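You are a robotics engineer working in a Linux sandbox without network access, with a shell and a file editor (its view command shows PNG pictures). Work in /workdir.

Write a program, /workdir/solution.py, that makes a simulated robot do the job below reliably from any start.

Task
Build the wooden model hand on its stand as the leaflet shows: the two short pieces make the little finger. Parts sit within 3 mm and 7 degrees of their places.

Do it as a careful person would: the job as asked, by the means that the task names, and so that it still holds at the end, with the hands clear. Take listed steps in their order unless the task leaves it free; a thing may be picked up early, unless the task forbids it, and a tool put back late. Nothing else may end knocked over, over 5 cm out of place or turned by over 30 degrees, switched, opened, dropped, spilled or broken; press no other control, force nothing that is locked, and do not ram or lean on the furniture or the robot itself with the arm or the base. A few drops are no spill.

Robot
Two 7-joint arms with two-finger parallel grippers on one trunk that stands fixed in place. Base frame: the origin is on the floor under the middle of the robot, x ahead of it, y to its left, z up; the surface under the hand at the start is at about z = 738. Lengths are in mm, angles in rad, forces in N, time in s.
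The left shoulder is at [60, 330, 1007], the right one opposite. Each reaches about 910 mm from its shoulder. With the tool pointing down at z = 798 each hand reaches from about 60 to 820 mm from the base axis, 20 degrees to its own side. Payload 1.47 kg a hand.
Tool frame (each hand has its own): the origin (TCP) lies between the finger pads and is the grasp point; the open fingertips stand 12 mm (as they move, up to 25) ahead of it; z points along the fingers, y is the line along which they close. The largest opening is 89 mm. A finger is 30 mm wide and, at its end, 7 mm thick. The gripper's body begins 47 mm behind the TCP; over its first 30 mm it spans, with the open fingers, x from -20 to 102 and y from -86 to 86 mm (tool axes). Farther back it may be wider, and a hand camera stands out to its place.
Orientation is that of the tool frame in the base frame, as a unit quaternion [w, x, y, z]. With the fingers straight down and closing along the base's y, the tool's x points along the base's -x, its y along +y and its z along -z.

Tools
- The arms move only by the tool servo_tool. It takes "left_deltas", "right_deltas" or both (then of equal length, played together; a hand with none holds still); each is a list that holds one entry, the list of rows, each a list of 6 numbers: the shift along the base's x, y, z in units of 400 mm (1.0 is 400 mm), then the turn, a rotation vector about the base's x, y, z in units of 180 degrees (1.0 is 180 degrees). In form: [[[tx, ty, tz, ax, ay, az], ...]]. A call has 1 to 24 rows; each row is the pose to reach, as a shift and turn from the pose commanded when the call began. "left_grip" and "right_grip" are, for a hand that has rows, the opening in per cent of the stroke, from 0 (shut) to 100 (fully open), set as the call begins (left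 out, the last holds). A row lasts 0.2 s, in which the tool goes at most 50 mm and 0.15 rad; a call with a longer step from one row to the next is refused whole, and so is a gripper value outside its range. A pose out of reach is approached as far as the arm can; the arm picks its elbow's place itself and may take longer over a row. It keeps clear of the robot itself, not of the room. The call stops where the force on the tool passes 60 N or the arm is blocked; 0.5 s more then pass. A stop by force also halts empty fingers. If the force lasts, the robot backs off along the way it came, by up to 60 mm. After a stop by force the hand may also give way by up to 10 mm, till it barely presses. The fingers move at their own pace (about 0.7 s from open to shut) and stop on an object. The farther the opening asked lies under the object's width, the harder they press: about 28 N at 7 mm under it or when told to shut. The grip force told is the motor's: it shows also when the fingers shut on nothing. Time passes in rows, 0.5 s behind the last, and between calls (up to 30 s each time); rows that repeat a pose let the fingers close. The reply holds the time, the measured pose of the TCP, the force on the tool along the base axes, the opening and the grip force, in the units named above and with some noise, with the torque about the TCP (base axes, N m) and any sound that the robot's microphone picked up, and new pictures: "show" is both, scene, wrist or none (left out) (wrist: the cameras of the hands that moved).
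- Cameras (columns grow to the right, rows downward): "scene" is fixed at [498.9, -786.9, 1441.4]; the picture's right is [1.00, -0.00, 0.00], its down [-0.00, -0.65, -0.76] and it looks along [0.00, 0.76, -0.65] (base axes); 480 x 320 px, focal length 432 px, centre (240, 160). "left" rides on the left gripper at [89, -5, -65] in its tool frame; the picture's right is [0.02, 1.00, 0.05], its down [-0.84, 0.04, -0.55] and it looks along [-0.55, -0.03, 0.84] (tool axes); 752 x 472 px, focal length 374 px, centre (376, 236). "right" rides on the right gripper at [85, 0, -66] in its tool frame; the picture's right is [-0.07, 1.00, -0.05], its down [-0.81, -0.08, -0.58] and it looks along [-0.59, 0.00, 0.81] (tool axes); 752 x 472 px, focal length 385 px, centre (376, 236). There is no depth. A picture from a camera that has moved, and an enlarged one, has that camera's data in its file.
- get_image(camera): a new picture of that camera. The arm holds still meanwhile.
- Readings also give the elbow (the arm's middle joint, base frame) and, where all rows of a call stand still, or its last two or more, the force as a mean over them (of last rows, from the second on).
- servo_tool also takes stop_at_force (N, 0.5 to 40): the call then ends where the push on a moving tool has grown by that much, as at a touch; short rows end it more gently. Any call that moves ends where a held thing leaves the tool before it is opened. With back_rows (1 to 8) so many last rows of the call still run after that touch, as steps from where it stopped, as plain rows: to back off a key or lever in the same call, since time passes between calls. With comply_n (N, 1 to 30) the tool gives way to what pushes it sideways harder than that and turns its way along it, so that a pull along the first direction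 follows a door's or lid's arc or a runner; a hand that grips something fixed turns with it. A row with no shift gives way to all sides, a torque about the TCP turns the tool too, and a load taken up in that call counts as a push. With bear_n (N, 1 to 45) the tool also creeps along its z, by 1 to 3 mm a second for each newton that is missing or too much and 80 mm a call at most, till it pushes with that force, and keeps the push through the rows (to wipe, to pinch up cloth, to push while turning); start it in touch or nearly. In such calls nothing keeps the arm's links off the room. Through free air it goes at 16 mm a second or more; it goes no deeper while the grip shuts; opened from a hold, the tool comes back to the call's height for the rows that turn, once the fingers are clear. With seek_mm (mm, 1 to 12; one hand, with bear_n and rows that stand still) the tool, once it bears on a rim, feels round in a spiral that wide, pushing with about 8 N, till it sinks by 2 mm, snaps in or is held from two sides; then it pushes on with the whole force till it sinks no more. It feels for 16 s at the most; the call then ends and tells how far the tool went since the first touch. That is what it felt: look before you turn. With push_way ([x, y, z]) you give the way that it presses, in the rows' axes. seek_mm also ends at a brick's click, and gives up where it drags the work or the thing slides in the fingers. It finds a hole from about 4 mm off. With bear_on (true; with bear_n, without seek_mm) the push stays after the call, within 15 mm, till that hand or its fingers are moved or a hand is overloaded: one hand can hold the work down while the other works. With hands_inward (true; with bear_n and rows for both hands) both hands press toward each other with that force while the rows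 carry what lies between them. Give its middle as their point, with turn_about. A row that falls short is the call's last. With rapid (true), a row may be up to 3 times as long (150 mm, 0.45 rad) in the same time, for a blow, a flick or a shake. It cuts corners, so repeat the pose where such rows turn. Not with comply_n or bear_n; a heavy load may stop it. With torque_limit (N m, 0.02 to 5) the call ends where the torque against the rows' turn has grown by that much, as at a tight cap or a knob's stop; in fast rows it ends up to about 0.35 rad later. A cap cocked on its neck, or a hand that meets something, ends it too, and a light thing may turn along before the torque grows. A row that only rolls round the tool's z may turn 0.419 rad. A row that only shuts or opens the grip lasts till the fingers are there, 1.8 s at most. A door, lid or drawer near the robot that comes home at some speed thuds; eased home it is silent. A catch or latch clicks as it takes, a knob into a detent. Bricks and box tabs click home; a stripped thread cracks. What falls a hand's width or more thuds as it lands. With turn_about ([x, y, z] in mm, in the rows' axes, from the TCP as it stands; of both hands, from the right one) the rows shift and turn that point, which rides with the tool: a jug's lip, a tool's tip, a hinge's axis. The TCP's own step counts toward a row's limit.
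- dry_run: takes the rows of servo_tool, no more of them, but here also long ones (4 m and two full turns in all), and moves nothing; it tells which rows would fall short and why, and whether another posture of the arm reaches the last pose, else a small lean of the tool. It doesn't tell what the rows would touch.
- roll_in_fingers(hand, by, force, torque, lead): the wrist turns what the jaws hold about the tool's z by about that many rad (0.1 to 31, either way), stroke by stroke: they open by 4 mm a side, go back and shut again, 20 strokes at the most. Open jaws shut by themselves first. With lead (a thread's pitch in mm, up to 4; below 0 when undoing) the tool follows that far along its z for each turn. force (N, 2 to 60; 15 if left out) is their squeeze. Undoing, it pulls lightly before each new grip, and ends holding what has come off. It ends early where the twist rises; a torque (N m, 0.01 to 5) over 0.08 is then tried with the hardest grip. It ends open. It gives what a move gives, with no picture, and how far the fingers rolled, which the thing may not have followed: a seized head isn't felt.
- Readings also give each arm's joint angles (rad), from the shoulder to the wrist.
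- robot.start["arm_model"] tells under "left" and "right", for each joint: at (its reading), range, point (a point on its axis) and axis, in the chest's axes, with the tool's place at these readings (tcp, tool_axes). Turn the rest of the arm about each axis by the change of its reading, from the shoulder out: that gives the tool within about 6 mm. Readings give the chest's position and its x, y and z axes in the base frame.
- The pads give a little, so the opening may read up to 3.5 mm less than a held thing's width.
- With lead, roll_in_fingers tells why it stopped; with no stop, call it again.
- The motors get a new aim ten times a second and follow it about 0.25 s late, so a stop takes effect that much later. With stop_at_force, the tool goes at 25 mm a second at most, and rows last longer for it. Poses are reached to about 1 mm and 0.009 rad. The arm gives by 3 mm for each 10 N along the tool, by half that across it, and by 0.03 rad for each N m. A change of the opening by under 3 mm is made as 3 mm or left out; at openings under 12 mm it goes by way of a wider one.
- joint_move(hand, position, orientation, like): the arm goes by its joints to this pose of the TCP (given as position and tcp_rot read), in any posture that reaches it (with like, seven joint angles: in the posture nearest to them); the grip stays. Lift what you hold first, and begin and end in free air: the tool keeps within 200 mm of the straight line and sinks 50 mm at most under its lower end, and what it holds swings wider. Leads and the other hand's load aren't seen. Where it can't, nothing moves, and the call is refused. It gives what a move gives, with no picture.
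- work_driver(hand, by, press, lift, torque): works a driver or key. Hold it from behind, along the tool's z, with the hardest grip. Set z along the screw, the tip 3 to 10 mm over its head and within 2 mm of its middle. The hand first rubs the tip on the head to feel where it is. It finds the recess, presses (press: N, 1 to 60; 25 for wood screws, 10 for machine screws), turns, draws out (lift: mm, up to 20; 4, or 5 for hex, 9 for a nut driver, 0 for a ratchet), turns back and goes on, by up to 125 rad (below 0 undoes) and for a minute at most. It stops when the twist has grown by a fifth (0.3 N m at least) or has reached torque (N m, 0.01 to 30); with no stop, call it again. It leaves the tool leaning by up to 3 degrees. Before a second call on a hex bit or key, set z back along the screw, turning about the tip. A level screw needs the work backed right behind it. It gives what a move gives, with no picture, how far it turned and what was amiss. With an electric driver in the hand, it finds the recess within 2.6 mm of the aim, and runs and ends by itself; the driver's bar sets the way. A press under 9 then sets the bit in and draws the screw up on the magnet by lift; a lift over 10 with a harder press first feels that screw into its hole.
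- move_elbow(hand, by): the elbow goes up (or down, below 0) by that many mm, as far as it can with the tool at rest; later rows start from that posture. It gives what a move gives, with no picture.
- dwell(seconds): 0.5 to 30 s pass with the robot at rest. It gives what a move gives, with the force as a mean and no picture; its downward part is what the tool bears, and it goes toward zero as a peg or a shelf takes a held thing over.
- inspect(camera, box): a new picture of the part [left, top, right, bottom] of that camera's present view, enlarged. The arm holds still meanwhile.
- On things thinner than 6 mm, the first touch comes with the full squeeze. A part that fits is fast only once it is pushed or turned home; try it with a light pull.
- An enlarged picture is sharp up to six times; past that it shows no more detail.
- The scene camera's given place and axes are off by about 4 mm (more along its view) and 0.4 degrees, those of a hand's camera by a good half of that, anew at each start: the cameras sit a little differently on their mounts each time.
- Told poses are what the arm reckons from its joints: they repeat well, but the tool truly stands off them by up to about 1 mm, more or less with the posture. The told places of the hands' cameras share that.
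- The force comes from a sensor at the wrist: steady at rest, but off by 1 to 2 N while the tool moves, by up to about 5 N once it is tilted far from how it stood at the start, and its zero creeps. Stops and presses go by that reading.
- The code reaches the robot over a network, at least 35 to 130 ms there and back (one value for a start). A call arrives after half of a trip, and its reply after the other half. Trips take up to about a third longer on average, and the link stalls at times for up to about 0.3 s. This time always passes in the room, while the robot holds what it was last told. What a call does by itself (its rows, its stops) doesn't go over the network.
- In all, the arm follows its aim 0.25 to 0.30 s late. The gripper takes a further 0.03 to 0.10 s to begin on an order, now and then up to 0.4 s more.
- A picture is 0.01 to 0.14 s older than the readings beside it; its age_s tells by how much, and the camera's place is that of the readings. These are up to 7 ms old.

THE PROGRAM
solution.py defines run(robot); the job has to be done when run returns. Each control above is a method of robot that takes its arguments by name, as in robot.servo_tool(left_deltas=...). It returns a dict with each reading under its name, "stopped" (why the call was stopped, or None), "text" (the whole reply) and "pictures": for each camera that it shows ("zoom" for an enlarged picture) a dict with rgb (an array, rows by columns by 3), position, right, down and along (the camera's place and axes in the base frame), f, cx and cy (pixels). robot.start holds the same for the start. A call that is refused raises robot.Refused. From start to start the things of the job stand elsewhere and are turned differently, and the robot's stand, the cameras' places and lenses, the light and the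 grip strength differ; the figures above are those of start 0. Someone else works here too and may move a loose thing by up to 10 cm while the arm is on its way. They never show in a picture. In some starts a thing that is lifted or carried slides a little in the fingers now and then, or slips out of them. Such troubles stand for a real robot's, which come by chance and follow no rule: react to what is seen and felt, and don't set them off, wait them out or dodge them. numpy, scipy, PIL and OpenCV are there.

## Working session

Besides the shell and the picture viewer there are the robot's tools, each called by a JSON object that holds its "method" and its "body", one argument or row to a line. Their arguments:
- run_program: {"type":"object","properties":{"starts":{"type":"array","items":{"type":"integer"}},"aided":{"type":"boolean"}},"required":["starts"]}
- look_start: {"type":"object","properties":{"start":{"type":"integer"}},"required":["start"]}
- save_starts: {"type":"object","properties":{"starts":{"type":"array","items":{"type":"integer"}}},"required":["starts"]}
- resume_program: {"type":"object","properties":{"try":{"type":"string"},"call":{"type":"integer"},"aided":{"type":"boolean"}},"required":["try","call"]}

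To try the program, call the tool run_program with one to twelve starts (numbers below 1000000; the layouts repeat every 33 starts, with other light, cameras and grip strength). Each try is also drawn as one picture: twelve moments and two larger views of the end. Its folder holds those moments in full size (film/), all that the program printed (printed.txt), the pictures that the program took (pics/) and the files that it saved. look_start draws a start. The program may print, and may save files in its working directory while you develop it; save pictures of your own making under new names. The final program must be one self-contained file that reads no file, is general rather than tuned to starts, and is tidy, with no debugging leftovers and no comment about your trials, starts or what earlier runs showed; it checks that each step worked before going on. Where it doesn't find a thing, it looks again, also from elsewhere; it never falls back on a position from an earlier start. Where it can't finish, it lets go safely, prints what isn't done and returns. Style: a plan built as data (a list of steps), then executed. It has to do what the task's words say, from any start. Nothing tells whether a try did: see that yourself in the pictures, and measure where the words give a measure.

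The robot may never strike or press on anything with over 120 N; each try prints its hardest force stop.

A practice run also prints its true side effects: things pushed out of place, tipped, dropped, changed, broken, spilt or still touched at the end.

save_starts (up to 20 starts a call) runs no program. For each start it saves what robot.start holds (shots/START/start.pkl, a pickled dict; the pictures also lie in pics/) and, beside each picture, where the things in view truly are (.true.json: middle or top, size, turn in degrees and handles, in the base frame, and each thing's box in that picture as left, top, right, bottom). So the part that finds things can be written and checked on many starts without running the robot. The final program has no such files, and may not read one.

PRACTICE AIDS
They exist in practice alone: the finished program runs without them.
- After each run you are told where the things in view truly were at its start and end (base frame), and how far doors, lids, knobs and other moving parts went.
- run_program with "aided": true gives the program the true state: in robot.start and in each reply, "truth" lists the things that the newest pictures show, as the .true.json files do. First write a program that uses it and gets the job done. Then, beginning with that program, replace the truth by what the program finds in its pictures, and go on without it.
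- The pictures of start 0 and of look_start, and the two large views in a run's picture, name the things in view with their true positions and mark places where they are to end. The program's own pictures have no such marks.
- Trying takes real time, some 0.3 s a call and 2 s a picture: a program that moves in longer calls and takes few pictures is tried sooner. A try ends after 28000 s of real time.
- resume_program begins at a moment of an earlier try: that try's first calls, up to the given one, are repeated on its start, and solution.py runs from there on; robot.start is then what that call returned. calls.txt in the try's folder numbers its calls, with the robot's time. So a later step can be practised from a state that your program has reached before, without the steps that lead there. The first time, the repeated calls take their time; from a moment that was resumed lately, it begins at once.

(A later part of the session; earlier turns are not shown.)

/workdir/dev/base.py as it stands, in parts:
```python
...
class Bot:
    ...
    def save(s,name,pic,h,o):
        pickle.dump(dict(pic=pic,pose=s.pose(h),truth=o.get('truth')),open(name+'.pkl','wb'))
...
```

```bash
cd /workdir && cat src/h_builder.py
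```

```text
# ---------------------------------------------------------------- building

ACTIONS_PER_STEP = 30
ELBOW_ROOM = 150.0

# Where a part is tried, around the place at which its pin is seen (its own axes).
PROBES = [np.eye(4), *(shift(carry(spin, offset)) for offset in (1.8 * Y, 3.1 * X) for spin in spins(6))]


class BadGrip(Setback):
    """The held part has to be put down and taken anew."""


def aligned(part, seat, keyed):
    """The part's pose on the seat that needs the least turning."""
    if keyed:
        return seat if part.pose[:3, 0] @ seat[:3, 0] > 0 else seat @ turn(np.pi * Z)
    axis, upright = part.pose[:3, 2], seat[:3, 2]
    return nudged(part.pose, seat[:3, 3] - part.pose[:3, 3], unit(np.cross(axis, upright)) * angle(axis, upright))


def misfit(pose, goal, up):
    """How far a pose lies beside the goal, above it and turned from it."""
    move, rotvec = between(goal, pose)
    return np.linalg.norm(np.cross(move, up)), move @ up, np.linalg.norm(rotvec)


def far_apart(pose, planned, leeway=1.0):
    move, rotvec = between(pose, planned)
    return np.linalg.norm(move) > 5 * leeway or np.linalg.norm(rotvec) > 0.12 * leeway


class Builder(Bench):
    """Carries out the steps of the plan."""

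    def undone(self):
        names = [step.name for step in (PLAN[0], *self.hand.built)] if self.hand else []
        return [step for step in PLAN if step.name not in names]

    def loaded_arm(self):
        return next((arm for arm in self.arms.values() if arm.held), None)

    def on_table(self, part):
        return part.pose[2, 3] < self.table + 40

    def forgive(self):
        """Allows the postures again in which something went wrong."""
        for arm in self.arms.values():
            arm.shunned.clear()

    def execute(self):
        """Works on the first step that is not done; after a setback, it takes stock anew."""
        actions, stale = Counter(), True
        while self.undone():
            step, arm = self.undone()[0], self.loaded_arm()
            actions[step.name] += 1
            if actions[step.name] == 1:
                self.forgive()
            if actions[step.name] > ACTIONS_PER_STEP:
                return
            try:
                if stale:
                    self.take_stock(step)
                    stale = False
                elif arm:
                    self.deliver(arm, step)
                else:
                    move = self.choose(step)
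                    (self.pick if move.grip.width else self.push)(move)
                if not self.undone():
                    self.review()
            except Setback as setback:
                print(f"{step.name}: {setback}")
                stale = True

    def take_stock(self, step):
        """Finds out where everything is, and what of the hand is built."""
        survey = self.find_stand()
        self.loose = [part for part in self.loose if self.on_table(part) and part not in self.mistakes]
        if self.hand and step.kind in PIECES:
            self.review()
            piece = self.locate(Part(step.kind, self.hand.seat(step, self.scale)))
            if piece.support > SURE:
                self.note(piece, step)
            self.park()
        wanted = [other.kind for other in self.undone()]
        if self.loaded_arm():
            wanted.remove(self.loaded_arm().held.kind)
        self.find_loose(survey, wanted)

    def access(self, part, options, least, clouds=(), grips=None):
        rooms = {arm: self.room(arm, part, clouds=clouds) for arm in self.arms.values()}
        return Access(rooms, part, grips or grips_on(part.kind, self.scale), options, least)

    def source(self, part, *clouds):
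        return self.access(part, places(part.kind, part.pose), 1.5, clouds)

    def shut_in(self, pose):
        """The loose pieces that a hand built in this pose would keep the fingers from."""
        for part in self.loose:
            if part.kind in PIECES and distance(pose, part.pose) < ELBOW_ROOM:
                last = max(index for index, step in enumerate(PLAN) if step.kind == part.kind)
                hand = padded(Part("palm", pose, PLAN[1:last]).points(SKIN, self.scale), 3)
                if not self.source(part, hand).possible():
                    yield part

    def trouble(self, palm, pose):
        """How hard it is, with the palm in this pose, to get at the loose pieces and at the outer seats."""
        total = 5 * len(list(self.shut_in(pose)))
        for index, step in enumerate(PLAN):
            if step.kind in ("thumb", "short joint", "short tip"):
                hand = Part("palm", pose, PLAN[1:index])
                seat = self.access(palm, seatings(step.kind, hand.seat(step, self.scale)), 0.8,
                                   [padded(hand.points(SKIN, self.scale), 0)], grips_on(step.kind, self.scale))
                move = seat.move_to(seat)
                total += (move.cost / 4) ** 3 if move else 40
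        return total

    def goal(self, part, step):
        """Where the step's part may be put. The palm fits the stand either way round."""
        seat = self.base.seat(step, self.scale)
        if self.hand:
            options = seatings(step.kind, seat)
        else:
            ways = [Place(self.trouble(part, seat @ spin), seat @ spin, Z) for spin in spins(2)]
            options = [way for way in ways if all(way.cost < other.cost + 6 for other in ways)]
        return self.access(part, options, 0.8)

    def table_places(self, part, poses):
        """The free places on the table at which the part has room in one of these poses."""
        room = self.room(self.arms["left"], part)
        for spot, pose in itertools.product(self.spots, poses):
            if room.gap(shift(spot + 12 * Z) @ pose, [(self.scale * BOX[part.kind], 0)]) > 8:
                yield self.access(part, places(part.kind, shift(spot) @ pose), 1.0 if pose[2, 2] > 0.7 else 2.0)

    def rests(self, part, goal):
        """Places on the table from which the part can go on to the goal, or else out of the way."""
        busy = [self.stand, *(other for other in self.loose if not other.upright and other is not part)]
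        standing = None
        for rest in self.table_places(part, spins(1 if part.kind in PIECES else 6)):
            apart = min(np.linalg.norm(rest.options[0].pose[:3, 3] - other.middle(self.scale)) for other in busy)
            if rest.move_to(goal) if goal else apart > ELBOW_ROOM:
                standing = standing or rest
                yield rest
        if standing and not part.upright:
            lying = self.table_places(part, lying_poses(part.kind, self.scale, 6))
            yield from (rest for rest in lying if rest.move_to(standing) or goal and rest.move_to(goal))

    def pushes(self, part):
        """Moves that push a lying part toward the free mat, to where it can be gripped even if it turns."""
        room, box = self.room(self.arms["left"], part), [(self.scale * BOX[part.kind], 0)]
        room.table = -np.inf
        middle, least = part.middle(self.scale), min(room.gap(shift(3 * Z) @ part.pose, box), 0) - 3
        ways = [length * spin[:3, 0] for length in (60, 100, 140, 180) for spin in spins(16)]
        ways.sort(key=lambda way: min((np.linalg.norm(middle + way - spot) for spot in self.spots), default=0))
        for way in ways:
            ends = (nudged(part.pose, way - 15 * unit(way), yaw * Z, middle) for yaw in (0, np.pi / 2))
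            path = (nudged(part.pose, share * way + 3 * Z) for share in np.linspace(0.1, 1, 12))
            if (cells_at(self.inland, (middle + way)[None, :2]) and all(room.gap(pose, box) > least for pose in path)
                    and all(self.access(part, places(part.kind, end), 1.5).possible() for end in ends)):
                access = self.access(part, [Place(0, part.pose, unit(way), np.linalg.norm(way))], 2.0,
                                     grips=pushers(part, unit(way), self.scale))
                yield access.move_to(access)

    def onward(self, parts, step):
        """The best move for one of these parts: to the step's seat, else to a handier place; or None."""
        goal = self.goal(parts[0], step)
        sources = list(filter(Access.possible, map(self.source, parts)))
        moves = list(filter(None, (source.move_to(goal) for source in sources)))
        detours = (source.move_to(rest) for source in sources for rest in self.rests(source.part, goal))
        return min(moves, key=lambda move: move.cost) if moves else first(detours)

    def choose(self, step):
        """Plans the step's next move; a piece that is in the way is set aside first."""
        parts = [part for part in self.loose if part.kind == step.kind]
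        if not parts:
            raise Setback(f"no {step.kind} is in sight")
        awkward = [part for part in parts if not (part.upright and self.on_table(part))]
        groups = (awkward, [part for part in parts if part not in awkward])
        move = first(self.onward(group, step) for group in groups if group)
        if move:
            in_the_way = () if self.hand else self.shut_in(move.give.place.pose)
        else:
            in_the_way = [other for other in self.loose for part in parts if 0 < np.linalg.norm(
                other.middle(self.scale) - part.middle(self.scale)) < 50 + 0.7 * HEIGHT[part.kind]]
        move = first(source.move_to(rest) for source in map(self.source, in_the_way)
                     for rest in self.rests(source.part, None)) or move
        move = move or first(push for part in parts if not part.upright for push in self.pushes(part))
        if not move:
            self.forgive()
            raise Setback(f"no grip on the {step.kind} is in reach")
        return move

    def identify(self, arm, part):
        """Measures a loose part from close by, and makes sure that it is of its kind."""
        views = self.close_ups(*part.sphere(self.scale), arm)
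        around = [other for other in self.parts() if other is not part]
        fit([part], views, freedom(part), (8, 6, 4, 2.5, 1.5, 1), around)
        rivals = [Part(kind, part.pose) for kind in PIECES if part.kind in PIECES]
        if not part.upright:
            rivals = [Part(rival.kind, part.pose @ shift(self.scale * MIDDLE[part.kind]) @ turn(flip * X)
                           @ shift(-self.scale * MIDDLE[rival.kind])) for rival in rivals for flip in (0, np.pi)]
        for rival in rivals:
            fit([rival], views, freedom(rival), (4, 2, 1, 1), around)
        best = max([part, *rivals], key=lambda rival: rival.support)
        if best.support < SEEN or best.kind != part.kind:
            self.mistakes.append(part)
            raise Setback(f"what was taken for the {part.kind} does not look like it from close by")
        part.pose = best.pose

    def pick(self, move):
        """Takes the part and lifts it, unless it turns out to lie elsewhere than planned."""
        _, part, arm, grip, take, _ = move
        part.pose = take.place.pose
        arm.set_opening(grip.width + SPARE)
        self.visit(arm, take.empty)
        self.check_unmoved()
        self.identify(arm, part)
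        if far_apart(part.pose, take.place.pose):
            return
        hover = arm.pose
        try:
            seen = self.grasp(arm, part, grip, take.place.lying * grip.dip)
            self.loose.remove(part)
            arm.hold(seen, grip.width)
            arm.servo([(height * take.place.up, np.zeros(3)) for height in (2, 5, 9, 14, 22, 35, 50, 65, LIFT)])
        except Setback:
            arm.shunned.append(take.there)
            arm.slide(hover)
            raise
        if part.kind == "palm" and not part.upright:
            arm.hold(self.measure(arm, [arm.held], *arm.held.sphere(self.scale))[0], grip.width)

    def grasp(self, arm, part, grip, dip):
        """Sets the fingers around the part and shuts them on it; returns the part as it was last seen."""
        tool = nudged(part.pose @ grip.tool, dip * Z)
        arm.slide(tool @ shift((10 - BACK_OFF) * Z))
        if arm.slide(tool, 5, force=8):
            raise Setback(f"the hand met something on its way to the {part.kind}")
        seen = part.copy()
        fit([seen], self.close_up(arm.name, *part.sphere(self.scale)), freedom(part), around=set(self.parts()) - {part})
        if seen.missing:
            raise Setback(f"the {part.kind} is not between the fingers")
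        aside = carry(inverse(arm.pose), (seen if seen.support > SEEN else part).middle(self.scale))[1]
        if abs(aside) > 0.7 and part.kind in PIECES:
            arm.slide(arm.pose @ shift(np.clip(aside, -4, 4) * Y))
        if dip:
            arm.slide(nudged(arm.pose, -dip * Z), 0.6, force=2.5)
        arm.set_opening(0)
        if not -4.5 < arm.opening - grip.width < 2:
            arm.set_opening(grip.width + SPARE)
            raise Setback(f"the fingers did not close on the {part.kind}")
        return seen if seen.support > SURE else part

    def push(self, move):
        """Pushes the part into the open; where it ends up has to be seen."""
        arm, tool = move.arm, move.take.tool
        arm.set_opening(0)
        self.visit(arm, move.take.empty)
        self.check_unmoved()
        hover = arm.pose
        if not arm.slide(tool, 5, force=6):
            arm.slide(nudged(tool, move.take.place.lift * move.take.place.up), 3, force=6)
            arm.slide(tool)
        arm.slide(hover)
        raise Setback(f"the {move.part.kind} had to be pushed into the open")

    def deliver(self, arm, step):
        """Puts the held part on its seat, or else on the table."""
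        room = self.room(arm)
        goal = self.goal(arm.held, step) if arm.held.kind == step.kind else None
        try:
            for access in filter(None, itertools.chain([goal], self.rests(arm.held, goal))):
                reach = room.best_reach(arm, arm.grip, access.options, 0.1)
                if reach:
                    self.put(arm, reach, step if access is goal else None)
                    return
            raise BadGrip(f"no place for the {arm.held.kind} is in reach in this grip")
        except BadGrip:
            self.let_go(arm)
            raise

    def swings(self, arm, views):
        """The likeliest poses of a held part that has swung and rolled about the place where it is pinched."""
        held = arm.held
        skin = held.points(SKIN, self.scale)
        pinched = skin[np.argsort(np.linalg.norm(skin - carry(arm.pose, 12 * Z), axis=1))[:30]].mean(0)
        poses = [shift(pinched) @ turn(swing * arm.pose[:3, 1]) @ turn(roll * held.pose[:3, 2]) @ shift(-pinched) @ held.pose
                 for swing, roll in lattice([-1.3, -0.7], [1.3, 0.7], 0.1)]
        inside, around = (np.array([Part(held.kind, pose).points(probes, self.scale) for pose in poses])
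                          for probes in (INSIDE, AROUND))
        likeness = sum(view.wood_shown(inside).mean(1) - view.wood_shown(around).mean(1) for view in views)
        return [poses[index] for index in np.argsort(likeness)[-10:]]

    def measure(self, arm, parts, point, radius):
        """Copies of the held part and its base, fitted to close-ups; the part may have slid or swung.

        The stand's turn shows only at its tenon, and poorly once the palm is close over that.
        """
        views = self.close_ups(point, radius, arm)
        around = [part for part in self.parts() if part not in parts]
        leeway = MOUNTED if self.hand or distance(arm.held.pose, self.stand.pose) > 100 else UNTURNED

        def fitted(spread, pose):
            tries = [part.copy() for part in parts]
            tries[0].pose = pose
            fit(tries, views, [spread, leeway][:len(parts)], (7, 5, 3.5, 2.5, 1.5, 1, 1), around)
            return tries

        steady = fitted(STEADY, arm.held.pose)
        if steady[0].support > SURE + 0.08:
            return steady
        poses = [nudged(arm.held.pose, -drop * Z, swing * arm.pose[:3, 1], carry(arm.pose, 12 * Z))
                 for drop in (0, 8, 16) for swing in (0, 0.3, -0.3)]
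        if steady[0].support < SEEN:
            poses += self.swings(arm, views)
        spread = SLID if arm.held.kind in PIECES else SWUNG
        slid = max((fitted(spread, pose) for pose in poses), key=lambda tries: tries[0].evidence)
        better = slid[0].support > max(steady[0].support + 0.06, 0.55) and slid[0].evidence > steady[0].evidence
        return slid if better else steady

    def sight(self, arm, reach, step, closely=False):
        """Measures the held part against what it goes onto; returns the pose that it is to reach."""
        held, base = arm.held, self.base
        parts = [held, base] if step else [held]
        low, high = reach.place.pose[:3, 3], held.sphere(self.scale)[0]
        point, radius = (low + high) / 2, 30 + np.linalg.norm(high - low) / 2
        found = self.measure(arm, parts, point, radius)
        unsure = min(part.support for part in found) < SURE or far_apart(found[0].pose, held.pose, 0.3)
        if (closely or unsure and found[-1].support > 0.2) and self.watch(self.other(arm), low + 20 * Z, reach[3:]):
            found = self.measure(arm, parts, point, radius)
        if step and found[1].support < SEEN:
            raise Setback(f"the {base.kind} is no longer where it was")
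        if found[0].missing:
            raise BadGrip(f"the {held.kind} does not sit in the fingers as it did")
        for part, fitted in zip(parts, found):
            part.pose = fitted.pose
        arm.hold(held, arm.grip.width)
        return aligned(held, base.seat(step, self.scale) if step else reach.place.pose, held.kind not in PIECES)

    def put(self, arm, reach, step):
        """Sets the held part on the step's seat or on the table, unless the reach has to be planned anew."""
        held = arm.held
        self.visit(arm, reach.loaded)
        goal = self.sight(arm, reach, step)
        goal = None if far_apart(goal @ arm.grip.tool, reach.tool) else self.set_down(arm, reach, step, goal)
        if goal is None:
            return
        arm.held = None
        arm.set_opening(arm.grip.width + SPARE)
        arm.servo([(-back * arm.pose[:3, 2], np.zeros(3)) for back in (3, 8, 16, 28, 42, 60, BACK_OFF)])
        if step:
            part = self.locate(Part(held.kind, goal), arm)
            if part.support < SEEN:
                raise Setback(f"the {held.kind} is not on its seat")
            self.note(part, step)
        else:
            self.loose.append(Part(held.kind, goal))

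    def set_down(self, arm, reach, step, goal):
        """Lines the held part up just over its pin and presses it home.

        Returns where it is then, or None if that takes another reach than the planned one.
        """
        up, presses, home = reach.place.up, 0, False
        pin = self.scale * (0 if not step else PEG_LENGTH if self.hand else TENON_LENGTH)
        hover = nudged(goal, (reach.place.lift - 8) * up) @ arm.grip.tool
        try:
            arm.slide(hover)
            for count in range(7):
                if arm.slide(nudged(goal, (pin + 4) * up) @ arm.grip.tool, 5, force=7):
                    arm.slide(nudged(arm.pose, 10 * up), 5)
                goal = self.sight(arm, reach, step, presses > 0)
                if far_apart(goal @ arm.grip.tool, reach.tool, 2):
                    return None
                aside, above, turned = misfit(arm.held.pose, goal, up)
                if aside < 1.0 + 0.3 * count and turned < 0.03 + 0.01 * count and above < pin + 9:
                    probes = PROBES if presses and pin else PROBES[:1]
                    home = any(self.press_home(arm, goal @ probe, up, pin) for probe in probes)
                    if home:
                        return goal
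                    presses += 1
                if presses == 3:
                    break
            raise BadGrip(f"the {arm.held.kind} does not go onto its place in this grip")
        finally:
            if not home:
                arm.slide(nudged(arm.pose, misfit(hover, arm.pose, up)[1] * up), 10)

    def press_home(self, arm, goal, up, pin):
        """Lowers the held part onto its pin and tells if it is home; if not, it is lifted clear again."""
        def gap():
            return misfit(arm.held.pose, goal, up)[1]

        def lower(height, force):
            aside = goal[:3, 3] + gap() * up - arm.held.pose[:3, 3]
            depths = np.linspace(0, gap() - height, int(np.clip((gap() - height) / 1.8, 0, 19)) + 3)
            arm.servo([(aside - depth * up, np.zeros(3)) for depth in (0, *depths)], stop_at_force=force)

        lower(pin + 2, 4)
        lower(-2, 7 if pin else 3)
        if 1.5 < gap() < pin - 4:
            arm.slide(nudged(arm.pose, -(gap() + 6) * up), 2, force=12)
        if gap() < (0.4 * pin or 6):
            return True
        arm.slide(nudged(arm.pose, max(pin + 4 - gap(), 4) * up), 4)
        return False

    def locate(self, part, arm=None):
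        """A copy of a part that should be on the stand or the hand, fitted to close-ups."""
        base = self.base

        def fitted():
            found = [part.copy(), base.copy()]
            views = self.close_ups(part.pose[:3, 3], 20 + HEIGHT[part.kind], arm)
            fit(found, views, [RELEASED, MOUNTED], (4, 2.5, 1.5, 1, 1), set(self.parts()) - {base})
            return found

        found = fitted()
        unsure = found[0].support < SURE or far_apart(found[0].pose, part.pose, 0.5)
        if arm and unsure and self.watch(self.other(arm), part.middle(self.scale), [arm.joints]):
            found = fitted()
        if found[1].support > SEEN:
            base.pose = found[1].pose
        return found[0]

    def note(self, part, step):
        """Counts a part as built if it sits on the step's seat, and else as loose."""
        move, rotvec = between(part.pose, aligned(part, self.base.seat(step, self.scale), False))
        if np.linalg.norm(move) > 3 or np.linalg.norm(rotvec) > np.radians(7):
            self.loose.append(part)
        elif self.hand:
            self.hand.built.append(step)
        else:
            self.hand = part

    def let_go(self, arm):
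        """Lowers the held part onto a free spot till it touches, and opens the fingers."""
        lowest = arm.held.points(SKIN, self.scale)[:, 2].min()
        self.visited(arm, (nudged(arm.pose, spot + 70 * Z - [*arm.pose[:2, 3], lowest], yaw * Z)
                           for spot in self.spots for yaw in (0, 0.8, -0.8)))
        arm.slide(nudged(arm.pose, (self.table - arm.pose[2, 3]) * Z), 5, force=4)
        arm.held = None
        arm.set_opening(arm.grip.width + SPARE)
        arm.slide(arm.pose @ shift(-40 * Z), 10)
        arm.slide(nudged(arm.pose, LIFT * Z))

    def review(self):
        """With the hands clear, strikes from the built pieces those whose places show empty."""
        self.park()
        point = carry(self.hand.pose, 100 * Z)
        for arm in sorted(self.arms.values(), key=lambda arm: -arm.side * point[1]):
            if not arm.held and self.watch(arm, point):
                views = self.close_up(arm.name, point, 95)
                self.hand.built = [step for step in self.hand.built
                                   if not self.gone(Part(step.kind, self.hand.seat(step, self.scale)), views)]
                return

    def leave(self):
        """Lets go of anything still held, and takes the hands away."""
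        try:
            if self.loaded_arm():
                self.let_go(self.loaded_arm())
            self.park()
        except Setback as setback:
            print(setback)


def run(robot):
    builder = Builder(robot)
    builder.execute()
    builder.leave()
    undone = [step.name for step in builder.undone()]
    print("Not done: " + ", ".join(undone) if undone else "The hand is built.")
```

```bash
cd /workdir && cat src/d_arms.py
```

```text
# -------------------------------------------------------------------- arms

STROKE = 88.7
EASY_POSTURE = np.array([0, 0, 0, 1.7, 0, 1.3, 0])
SKEW = np.cross(np.eye(3)[:, None], -np.eye(3))

# A grip's tool pose is given in the frame of the part. The pads reach "dip" mm past the part's
# middle; on a lying part they feel their way down by that much, as the table may stop them.
LEAST_DIP, MOST_DIP = 4.0, 8.5
Grip = namedtuple("Grip", "cost tool width dip", defaults=[5.5])


class Setback(Exception):
    """A step did not go as planned; it may be tried anew."""


class Link:
    """The robot's controls and its latest readings."""

    def __init__(self, robot):
        self.robot = robot
        self.readings = robot.start

    def call(self, control, **arguments):
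        try:
            reply = getattr(self.robot, control)(**arguments)
        except self.robot.Refused as refusal:
            raise Setback(f"{control} was refused: {refusal}") from None
        if "left_position" in reply:
            self.readings = reply
        return reply


class Arm:
    """One arm: its readings, its kinematics and its plain moves."""

    def __init__(self, link, name):
        self.link, self.name = link, name
        start = link.robot.start
        model = start["arm_model"][name]
        chest = np.array(start["chest position"], float)
        self.zero = np.array(model["at"])
        self.limits = np.array(model["range"]) + [0.12, -0.12]
        self.limits[3] = [0.72, 2.75]
        self.points = np.array(model["point"]) + chest
        self.axes = unit(np.array(model["axis"], float))
        self.skews = np.einsum("ji,ikl->jkl", self.axes, SKEW)
        self.tool = shift(model["tcp"] + chest)
        self.tool[:3, :3] = Rotation.from_matrix(np.array(model["tool_axes"]).T).as_matrix()
        self.shoulder = self.points[0]
        self.side = np.sign(self.shoulder[1])
        self.mount = inverse(self.pose) @ camera_pose(start["pictures"][name])
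        self.held = None
        self.grip = None
        self.shunned, self.trail = [], []

    @property
    def pose(self):
        w, x, y, z = self.link.readings[f"{self.name}_tcp_rot"]
        pose = shift(self.link.readings[f"{self.name}_position"])
        pose[:3, :3] = Rotation.from_quat([x, y, z, w]).as_matrix()
        return pose

    @property
    def joints(self):
        return np.array(self.link.readings[f"{self.name}_joint angles"], float)

    @property
    def opening(self):
        return self.link.readings[f"{self.name}_opening"]

    def frames(self, joints):
        """The tool's pose, and a point and the axis of each joint."""
        a = (joints - self.zero)[:, None, None]
        turns = np.eye(3) + np.sin(a) * self.skews + (1 - np.cos(a)) * (self.skews @ self.skews)
        chain = np.tile(np.eye(4), (7, 1, 1))
        chain[:, :3, :3] = turns
        chain[:, :3, 3] = self.points - np.einsum("jkl,jl->jk", turns, self.points)
        for j in range(1, 7):
            chain[j] = chain[j - 1] @ chain[j]
        points = np.einsum("jkl,jl->jk", chain[:, :3, :3], self.points) + chain[:, :3, 3]
        return chain[6] @ self.tool, points, np.einsum("jkl,jl->jk", chain[:, :3, :3], self.axes)

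    def skeleton(self, joints):
        """Points along the middle of the links, from the shoulder to the flange."""
        tool, points, _ = self.frames(joints)
        knots = [points[0], points[3], points[4], carry(tool, -250 * Z), carry(tool, -200 * Z)]
        return np.vstack([np.linspace(a, b, n) for a, b, n in zip(knots, knots[1:], (6, 8, 3, 2))])

    def hulls(self):
        """Convex solids that enclose the arm as it stands, each with a margin."""
        hand = [(carry(self.pose, corners(*box)), 1.0 if i < 2 else 3.0)
                for i, box in enumerate(hand_boxes(self.opening))]
        bones = self.skeleton(self.joints)
        return hand + [(bones[i:i + 2], 62.0) for i in range(len(bones) - 1)]

    def beyond_grip(self, points, eye):
        """Whether the points lie on the far side of what the fingers hold, as seen from the eye."""
        side = carry(inverse(self.pose), eye)[1]
        return abs(side) > 60 and np.all(carry(inverse(self.pose), points)[:, 1] * side < 0)

    def strain(self, tools):
        """A quick cost of one or many poses, from how far the arm stretches and the wrist rolls."""
        x, z, tcp = (tools[..., :3, column] for column in (0, 2, 3))
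        out = tcp - 247 * z - self.shoulder
        across = unit(out - np.sum(out * z, -1, keepdims=True) * z)
        stretch = np.linalg.norm(out - 76 * across, axis=-1)
        roll = np.arccos(np.clip(np.sum(unit(across + 0.5 * Z) * x, -1), -1, 1))
        return np.where(stretch > 640, np.inf, (np.maximum(stretch - 540, 0) / 70) ** 2 + 0.15 * roll ** 2)

    def slope(self, joints, goal):
        """How the tool's pose changes with the joints, and how far it is from the goal."""
        tool, points, axes = self.frames(joints)
        move, rotvec = between(tool, goal)
        return np.vstack([np.cross(axes, tool[:3, 3] - points).T / 300, axes.T]), np.r_[move / 300, rotvec]

    def posture(self, goal):
        """Joint angles for this pose with the elbow up, or None."""
        hand = carry(goal, [[0, 0, 20], [100, 0, -80], [0, 0, -200]]) - self.shoulder
        if np.isinf(self.strain(goal)) or np.hypot(*hand.T[:2]).min() < 150:
            return None
        rest = EASY_POSTURE.copy()
        rest[0] = self.axes[0, 2] * heading(carry(goal, -247 * Z) - self.shoulder)
        joints = rest.copy()
        weights = np.array([0.3, 0, 0.6, 0, 0.15, 0, 0])
        for count in range(40):
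            slope, error = self.slope(joints, goal)
            if count > 10 and np.abs(error).max() < 3e-4:
                joints[6] = (joints[6] + np.pi) % (2 * np.pi) - np.pi
                inside = np.all((joints > self.limits[:, 0]) & (joints < self.limits[:, 1]))
                nimble = np.linalg.svd(slope, compute_uv=False)[-1] > 0.11
                shunned = any(np.abs(joints - other).max() < 0.4 for other in self.shunned)
                return joints if inside and nimble and not shunned else None
            solver = np.linalg.solve(slope @ slope.T + 1e-4 * np.eye(6), slope).T
            ease = weights * (rest - joints) * (count < 10)
            step = solver @ (error - slope @ ease) + ease
            joints += step * min(1, 0.6 / max(np.abs(step).max(), 1e-9))
            joints[3] = max(joints[3], 0.55)
        return None

    def withdrawn(self, joints, height, pull):
        """The nearest posture that has the TCP at least this high, and so much nearer to the trunk."""
        goal = self.frames(joints)[0]
        goal[:3, 3] = [*goal[:2, 3] - pull * unit(goal[:2, 3]), max(goal[2, 3], height)]
        for _ in range(6):
            slope, error = self.slope(joints, goal)
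            step = slope.T @ np.linalg.solve(slope @ slope.T + 0.003 * np.eye(6), error)
            joints = np.clip(joints + 0.8 * step, *self.limits.T)
        return joints

    def aimed(self, eye, target, roll=0.0):
        """The tool's pose that has the camera look from the eye at the target."""
        along = unit(target - eye)
        right = unit(np.cross(along, Z + 0.5 * X))
        pose = shift(eye)
        pose[:3, :3] = np.array([right, np.cross(along, right), along]).T
        return pose @ turn(roll * Z) @ inverse(self.mount)

    def lookouts(self, eye, target):
        away = unit((eye - self.shoulder) * [1, 1, 0])
        return (self.aimed(eye + out * away, target, roll) for out in (0, 40, -40, 90, -100) for roll in (0, 0.8, -0.8))

    def hold(self, part, width):
        self.held, self.grip = part, Grip(0, inverse(part.pose) @ self.pose, width)

    def moved(self, reply):
        """Carries the held part's pose along, and notices if it is gone."""
        if self.held:
            self.held.pose = self.pose @ inverse(self.grip.tool)
            if self.opening < 1.2:
                part, self.held = self.held, None
                raise Setback(f"the {part.kind} is no longer in the fingers")
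        return reply["stopped"]

    def servo(self, rows, **options):
        rows = [[float(v) for v in np.r_[move / 400, rotvec / np.pi]] for move, rotvec in rows]
        return self.moved(self.link.call("servo_tool", **{f"{self.name}_deltas": [rows]}, **options))

    def slide(self, goal, pace=20.0, force=None):
        """Goes straight to the goal, by pace mm a row; returns why it stopped, if it did."""
        move, rotvec = between(self.pose, goal)
        if np.linalg.norm(rotvec) < 0.009:
            rotvec = np.zeros(3)
        count = int(np.clip(np.ceil(max(np.linalg.norm(move) / pace,
                                        np.linalg.norm(rotvec) / 0.1)), 1, 23))
        shares = [*np.arange(1, count + 1) / count, 1.0]
        options = {"stop_at_force": force} if force else {}
        return self.servo([(move * s, rotvec * s) for s in shares], **options)

    def set_opening(self, width):
        percent = float(np.clip(100 * width / STROKE, 0, 100))
        self.servo([(np.zeros(3), np.zeros(3))] * 3, **{f"{self.name}_grip": percent})

    def swing(self, joints, halvings=2):
        """Goes by the joints to this posture, in shorter legs if the robot refuses a long one."""
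        goal = self.frames(joints)[0]
        x, y, z, w = Rotation.from_matrix(goal[:3, :3]).as_quat().tolist()
        self.trail = [*self.trail[-5:], self.joints, joints]
        try:
            reply = self.link.call("joint_move", hand=self.name, position=goal[:3, 3].tolist(),
                                   orientation=[w, x, y, z], like=joints.tolist())
        except Setback:
            if not halvings:
                raise
            self.swing((self.joints + joints) / 2, halvings - 1)
            self.swing(joints, halvings - 1)
            return
        stopped = self.moved(reply)
        if distance(self.pose, goal) > 10:
            raise Setback(f"the {self.name} arm fell short: {stopped}")
```

```bash
cd /workdir && python3 -c "
from PIL import Image
fs=['076_left','077_right','078_zoom','079_zoom','080_zoom','084_zoom','090_left','091_right']
W=Image.new('RGB',(1600,700),'white')
for i,f in enumerate(fs):
    im=Image.open(f'runs/034_start503/pics/{f}.png').convert('RGB'); im.thumbnail((400,350)); W.paste(im,((i%4)*400,(i//4)*350))
W.save('/tmp/m503.png')
"
```

```text
(no output)
```

View /tmp/m503.png

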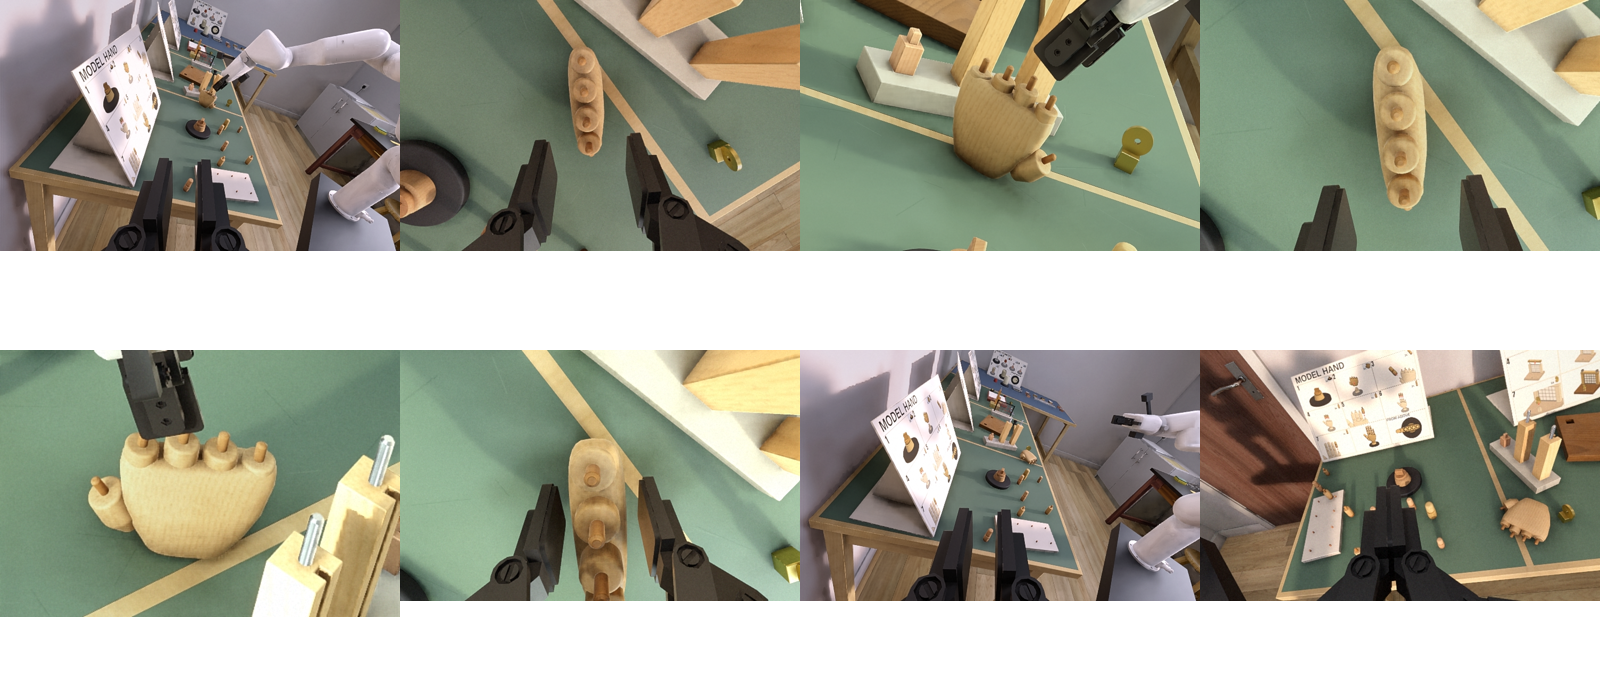

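```bash
cd /workdir && cat src/f_planning.py
```

```text
# ------------------------------------------------ grips, reaches and routes

HAND_MARGINS = np.array([0, 0, 0, 0, 2, 2, 2, 2, 6, 6, 8, 8, 10, 10, 10])
ARM_RADIUS = 70.0
AMPLE = 16.0
SPARE = 11.0
BACK_OFF = 80.0
LIFT = 80.0
LEVERS = np.array([600, 600, 450, 450, 280, 280, 110])

# A part leaves its place by "lift" mm along "up".
Place = namedtuple("Place", "cost pose up lift lying", defaults=[LIFT, False])
# A reach is the tool's pose at a place and three postures: those from which the loaded
# hand and the empty hand get there, and that at the place itself.
Reach = namedtuple("Reach", "cost place tool loaded empty there")
Move = namedtuple("Move", "cost part arm grip take give")


def padded(points, radius):
    return np.c_[points, np.full(len(points), radius)]


class Room:
    """What an arm has to keep clear of: the table, and points with a radius each."""

    def __init__(self, table, clouds):
        cloud = np.float32(np.vstack(clouds))
        self.table, self.points, self.radii = table, cloud[:, :3].T.copy(), cloud[:, 3].copy()
        self.coarse = cloud[np.unique(np.int64(cloud[:, :3] // 12) @ [1, 1000, 1000000], return_index=True)[1]].T

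    def gap(self, pose, groups):
        """The least distance, up to AMPLE, from groups of boxes with margins that ride on a pose."""
        lowest = min(np.min((boxes * pose[2, :3]).min(1).sum(1) - margins) for boxes, margins in groups)
        least = min(AMPLE, pose[2, 3] + lowest - self.table)
        if least < 0:
            return least
        local = np.float32(pose[:3, :3].T) @ (self.points - np.float32(pose[:3, 3:]))
        for boxes, margins in groups:
            low, high = np.float32(boxes).transpose(1, 0, 2)[..., None]
            outside = np.maximum(low.min(0) - local, local - high.max(0)).max(0)
            near = outside < self.radii + AMPLE + np.max(margins)
            over = np.maximum(low - local[:, near], local[:, near] - high)
            gaps = np.linalg.norm(np.maximum(over, 0), axis=1) + np.minimum(over.max(1), 0)
            least = min(least, np.min((gaps - self.radii[near]).min(1, initial=np.inf) - margins))
        return least

    def hand_gap(self, tool, opening):
        boxes = hand_boxes(opening)
        return self.gap(tool, [(boxes[:4], HAND_MARGINS[:4]), (boxes[4:], HAND_MARGINS[4:])])

    def arm_gap(self, arm, joints):
        bones = np.float32(arm.skeleton(joints)[3:])
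        gaps = np.linalg.norm(self.coarse[:3] - bones[..., None], axis=1) - self.coarse[3]
        return gaps.min(initial=bones[:, 2].min() - self.table) - ARM_RADIUS

    def postures(self, arm, tools):
        """The postures for those of the poses that are in reach and in free air."""
        for tool in tools:
            joints = arm.posture(tool) if self.hand_gap(tool, 40) >= AMPLE else None
            if joints is not None and self.arm_gap(arm, joints) >= AMPLE:
                yield joints

    def reach(self, arm, grip, place, least):
        """How the arm gets to a part at this place and away again with at least this gap, or None."""
        tool = place.pose @ grip.tool
        over = nudged(tool, place.lying * grip.dip * Z)
        backed = [over @ shift(-d * Z) for d in np.linspace(0, BACK_OFF, 4)]
        lifted = [nudged(over, d * place.up) for d in np.linspace(0, place.lift, int(place.lift / 30) + 2)]
        gap = AMPLE
        for poses, opening in ((backed, grip.width + SPARE), (lifted, grip.width - 1.2)):
            for pose in poses:
                gap = min(gap, self.hand_gap(pose, opening))
                if gap < least:
                    return None
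        postures = []
        for pose in (lifted[-1], backed[-1], tool):
            postures.append(arm.posture(pose))
            if postures[-1] is None or self.arm_gap(arm, postures[-1]) < 5:
                return None
        if np.ptp(postures, axis=0)[:6].max() > 0.8:
            return None
        return Reach(place.cost + arm.strain(tool) + max(0, 3 / gap - 0.4), place, tool, *postures)

    def best_reach(self, arm, grip, options, least, bound=np.inf):
        """The cheapest reach to one of the places that costs less than the bound, or None."""
        best, costs = None, rough_costs(arm, grip, options)
        for index in np.argsort(costs):
            if costs[index] >= bound:
                break
            reach = self.reach(arm, grip, options[index], max(least, 3 / (bound - costs[index] + 0.4)))
            if reach:
                best, bound = reach, reach.cost - 0.1
        return best

    def clearance(self, arm, joints, load):
        """The least gap of arm, hand and load, which is a box in the frame of the held part."""
        tool = arm.frames(joints)[0]
        gap = min(self.hand_gap(tool, arm.opening), self.arm_gap(arm, joints))
        return min(gap, self.gap(tool @ inverse(arm.grip.tool), [(load, 0)])) if arm.held else gap

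    def route(self, arm, goal, load, least):
        """Postures that lead to the goal by joint moves with at least this gap, or None."""
        start = arm.joints
        ends = [(end, self.clearance(arm, end, load)) for end in (start, goal)]
        stops = [start, goal]

        def clear(joints):
            needed = min(there - 1.5 + 0.08 * np.linalg.norm((joints - end) * LEVERS) for end, there in ends)
            return self.clearance(arm, joints, load) >= min(needed, least)

        @functools.lru_cache
        def free(a, b):
            way = np.linspace(stops[a], stops[b], int(np.linalg.norm((stops[b] - stops[a]) * LEVERS) / 20) + 3)
            tcp = np.array([arm.frames(joints)[0][:3, 3] for joints in np.linspace(way[0], way[-1], 7)])
            bulge = np.linalg.norm(tcp - np.linspace(tcp[0], tcp[-1], 7), axis=1).max()
            sunk = tcp[[0, -1], 2].min() - tcp[:, 2].min()
            return bulge < 170 and sunk < 35 and all(map(clear, np.random.default_rng(0).permutation(way)))

        if free(0, 1):
            return [goal]
        stops += filter(clear, (arm.withdrawn(joints, self.table + height, pull) for joints in np.linspace(start, goal, 4)
                                for height in (120, 200, 290, 400) for pull in (0, 110, 220)))
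        stops += filter(clear, arm.trail)
        spaced = np.array(stops) * LEVERS
        lengths = np.linalg.norm(spaced[:, None] - spaced, axis=2) + 150
        while True:
            path, before = [1], dijkstra(lengths, indices=0, return_predecessors=True)[1]
            if before[1] < 0:
                return None
            while path[0]:
                path.insert(0, before[path[0]])
            blocked = next((leg for leg in zip(path, path[1:]) if not free(*leg)), None)
            if not blocked:
                return [stops[index] for index in path[1:]]
            lengths[blocked] = lengths[blocked[::-1]] = np.inf


def pinches(width, low, high):
    """Grips on a stem along z that touch it between two heights."""
    tip = finger_reach(width)
    pad = lattice([-15, 0, -38], [15, 0, 0], 1) + tip * Z
    usual = itertools.product(np.radians([-20, 0, 20, 40, 60, 75, 90]), (9, 11.5, 15, 18.5, 22))
    awkward = itertools.product(np.radians([-110, -90, -75, -60, -45, -33, 110, 120]), (9,))
    for pitch, overhang in (*usual, *awkward):
        tool = turn(-pitch * Y) @ turn(np.pi * X)
        across, _, heights = carry(tool, pad).T
        contact = across.max() - overhang if pitch > -0.5 else across.min() + overhang
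        line = np.abs(across - contact) < 0.6
        tool = shift([-contact, 0, low - heights[line].min()]) @ tool
        length = min(np.ptp(heights[line]), high - low)
        x, _, z = carry(inverse(tool), (low + length / 2) * Z)
        inset = min(15 - abs(x), tip - z + 4)
        past = sorted(np.max(np.sign(pitch) * (across - contact)[np.abs(heights - height) < 0.6])
                      for height in heights[line].min() + np.arange(length))
        if length > 5:
            weakness = (max(0, 20 - length) / 9) ** 2 + (max(0, 13 - inset) / 7) ** 2
            yield Grip(0.5 * pitch ** 2 + weakness, tool, width, min(past[-6], MOST_DIP))


def end_grips(length):
    """Grips that take a lying piece by its ends."""
    for tilt, offset, spin in itertools.product((0, 0.4, -0.4, 0.8, -0.8), (0, 11, -11), spins(2)):
        tool = (shift(length / 2 * Z) @ turn((tilt - np.pi / 2) * Z) @ turn(np.pi / 2 * X) @ spin
                @ shift([offset, 0, 7 - finger_reach(length)]))
        yield Grip(6 + tilt ** 2 + abs(offset) / 10, tool, length)


@functools.lru_cache
def grips_on(kind, scale):
    if kind in PIECES:
        top = HEIGHT[kind] - (PEG_LENGTH if "joint" in kind else 2) - 1
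        grips = [grip for share in (0.38, 0.27, 0.58)
                 for grip in pinches(*scale * np.array([2 * RADIUS[kind], share * HEIGHT[kind], top]))]
        return [*grips, *end_grips(scale * HEIGHT[kind])]
    grips = [grip._replace(tool=spin @ grip.tool)
             for grip in pinches(*scale * np.array([32, 37, 60])) for spin in spins(2)]
    for finger, dislike in (("middle", 3), ("thumb", 11)):
        foot = shift((scale - 1) * SEATS[finger][:3, 3]) @ SEATS[finger]
        grips += [grip._replace(cost=grip.cost + dislike, tool=foot @ spin @ grip.tool)
                  for grip in pinches(*scale * np.array([5.8, 2.5, 10.2])) for spin in spins(12)]
    itself = Room(-np.inf, [padded(scale * SKIN[kind], 0)])
    return [grip for grip in grips if itself.hand_gap(grip.tool, grip.width + SPARE) > 1.2]


def pushers(part, way, scale):
    """Ways to set the shut fingertips just behind a lying part, as grips of no width."""
    skin = part.points(SKIN, scale)
    fingers = lattice([-15, -6, -36], [15, 6, 0], 3) + finger_reach(0) * Z
    for lean, side, roll in itertools.product((0.15, 0.55, 0.95), spins(8), spins(4)):
        tool = turn(heading(way) * Z) @ side @ turn((np.pi - lean) * Y) @ roll
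        tips = carry(tool, fingers)
        tips = tips[tips[:, 2] < tips[:, 2].min() + 0.6 * np.ptp(skin[:, 2])]
        offset = skin.mean(0) - tips.mean(0)
        offset += (np.min(skin @ way) - np.max((tips + offset) @ way) - 6) * way
        offset[2] = skin[:, 2].min() + 5 - tips[:, 2].min()
        yield Grip(lean, inverse(part.pose) @ shift(offset) @ tool, 0)


def places(kind, pose):
    """The poses that a part cannot be told apart in."""
    axis = pose[:3, 2]
    if axis[2] > 0.7:
        return [Place(0, pose @ spin, axis) for spin in spins(24 if kind in PIECES else 1)]
    poses = [pose @ turn(heading(pose[2]) * Z) @ spin for spin in spins(2)] if kind in PIECES else [pose]
    return [Place(abs(lean), pose, unit(Z + lean * axis), lying=True) for pose in poses for lean in (0, 0.5, -0.5)]


def seatings(kind, seat):
    """The ways to seat a piece. The hand's camera sees most from the free side; far out, it has to come in low."""
    preference = 0.0 if kind == "thumb" else 0.4
    return [Place(cost + preference * (1 - spin[0, 0]), seat @ spin, seat[:3, 2], lift)
            for cost, lift in ((0, LIFT), (2, LIFT / 2)) for spin in spins(24)]


def rough_costs(arm, grip, options):
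    costs = [np.inf if place.lying and grip.dip < LEAST_DIP else place.cost for place in options]
    return arm.strain(np.array([place.pose for place in options]) @ grip.tool) + costs


class Access:
    """How each hand, with each grip, gets to a part at one of some places; worked out as needed."""

    def __init__(self, rooms, part, grips, options, least):
        self.rooms, self.part, self.options, self.least = rooms, part, options, least
        self.holds = list(itertools.product(rooms, grips))
        self.costs = np.array([grip.cost / 2 + rough_costs(arm, grip, options).min() + 0.25 for arm, grip in self.holds])
        self.reaches = {}

    def work_out(self, index):
        arm, grip = self.holds[index]
        reach = self.reaches[index] = self.rooms[arm].best_reach(arm, grip, self.options, self.least)
        self.costs[index] = grip.cost / 2 + reach.cost if reach else np.inf

    def move_to(self, goal):
        """About the cheapest way for one hand to bring the part from here to the goal, or None."""
        while True:
            costs = self.costs + goal.costs
            index = costs.argmin()
            if np.isinf(costs[index]):
                return None
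            if index in self.reaches and index in goal.reaches:
                return Move(costs[index], self.part, *self.holds[index], self.reaches[index], goal.reaches[index])
            (goal if index in self.reaches else self).work_out(index)

    def possible(self):
        return bool(self.move_to(self))
```

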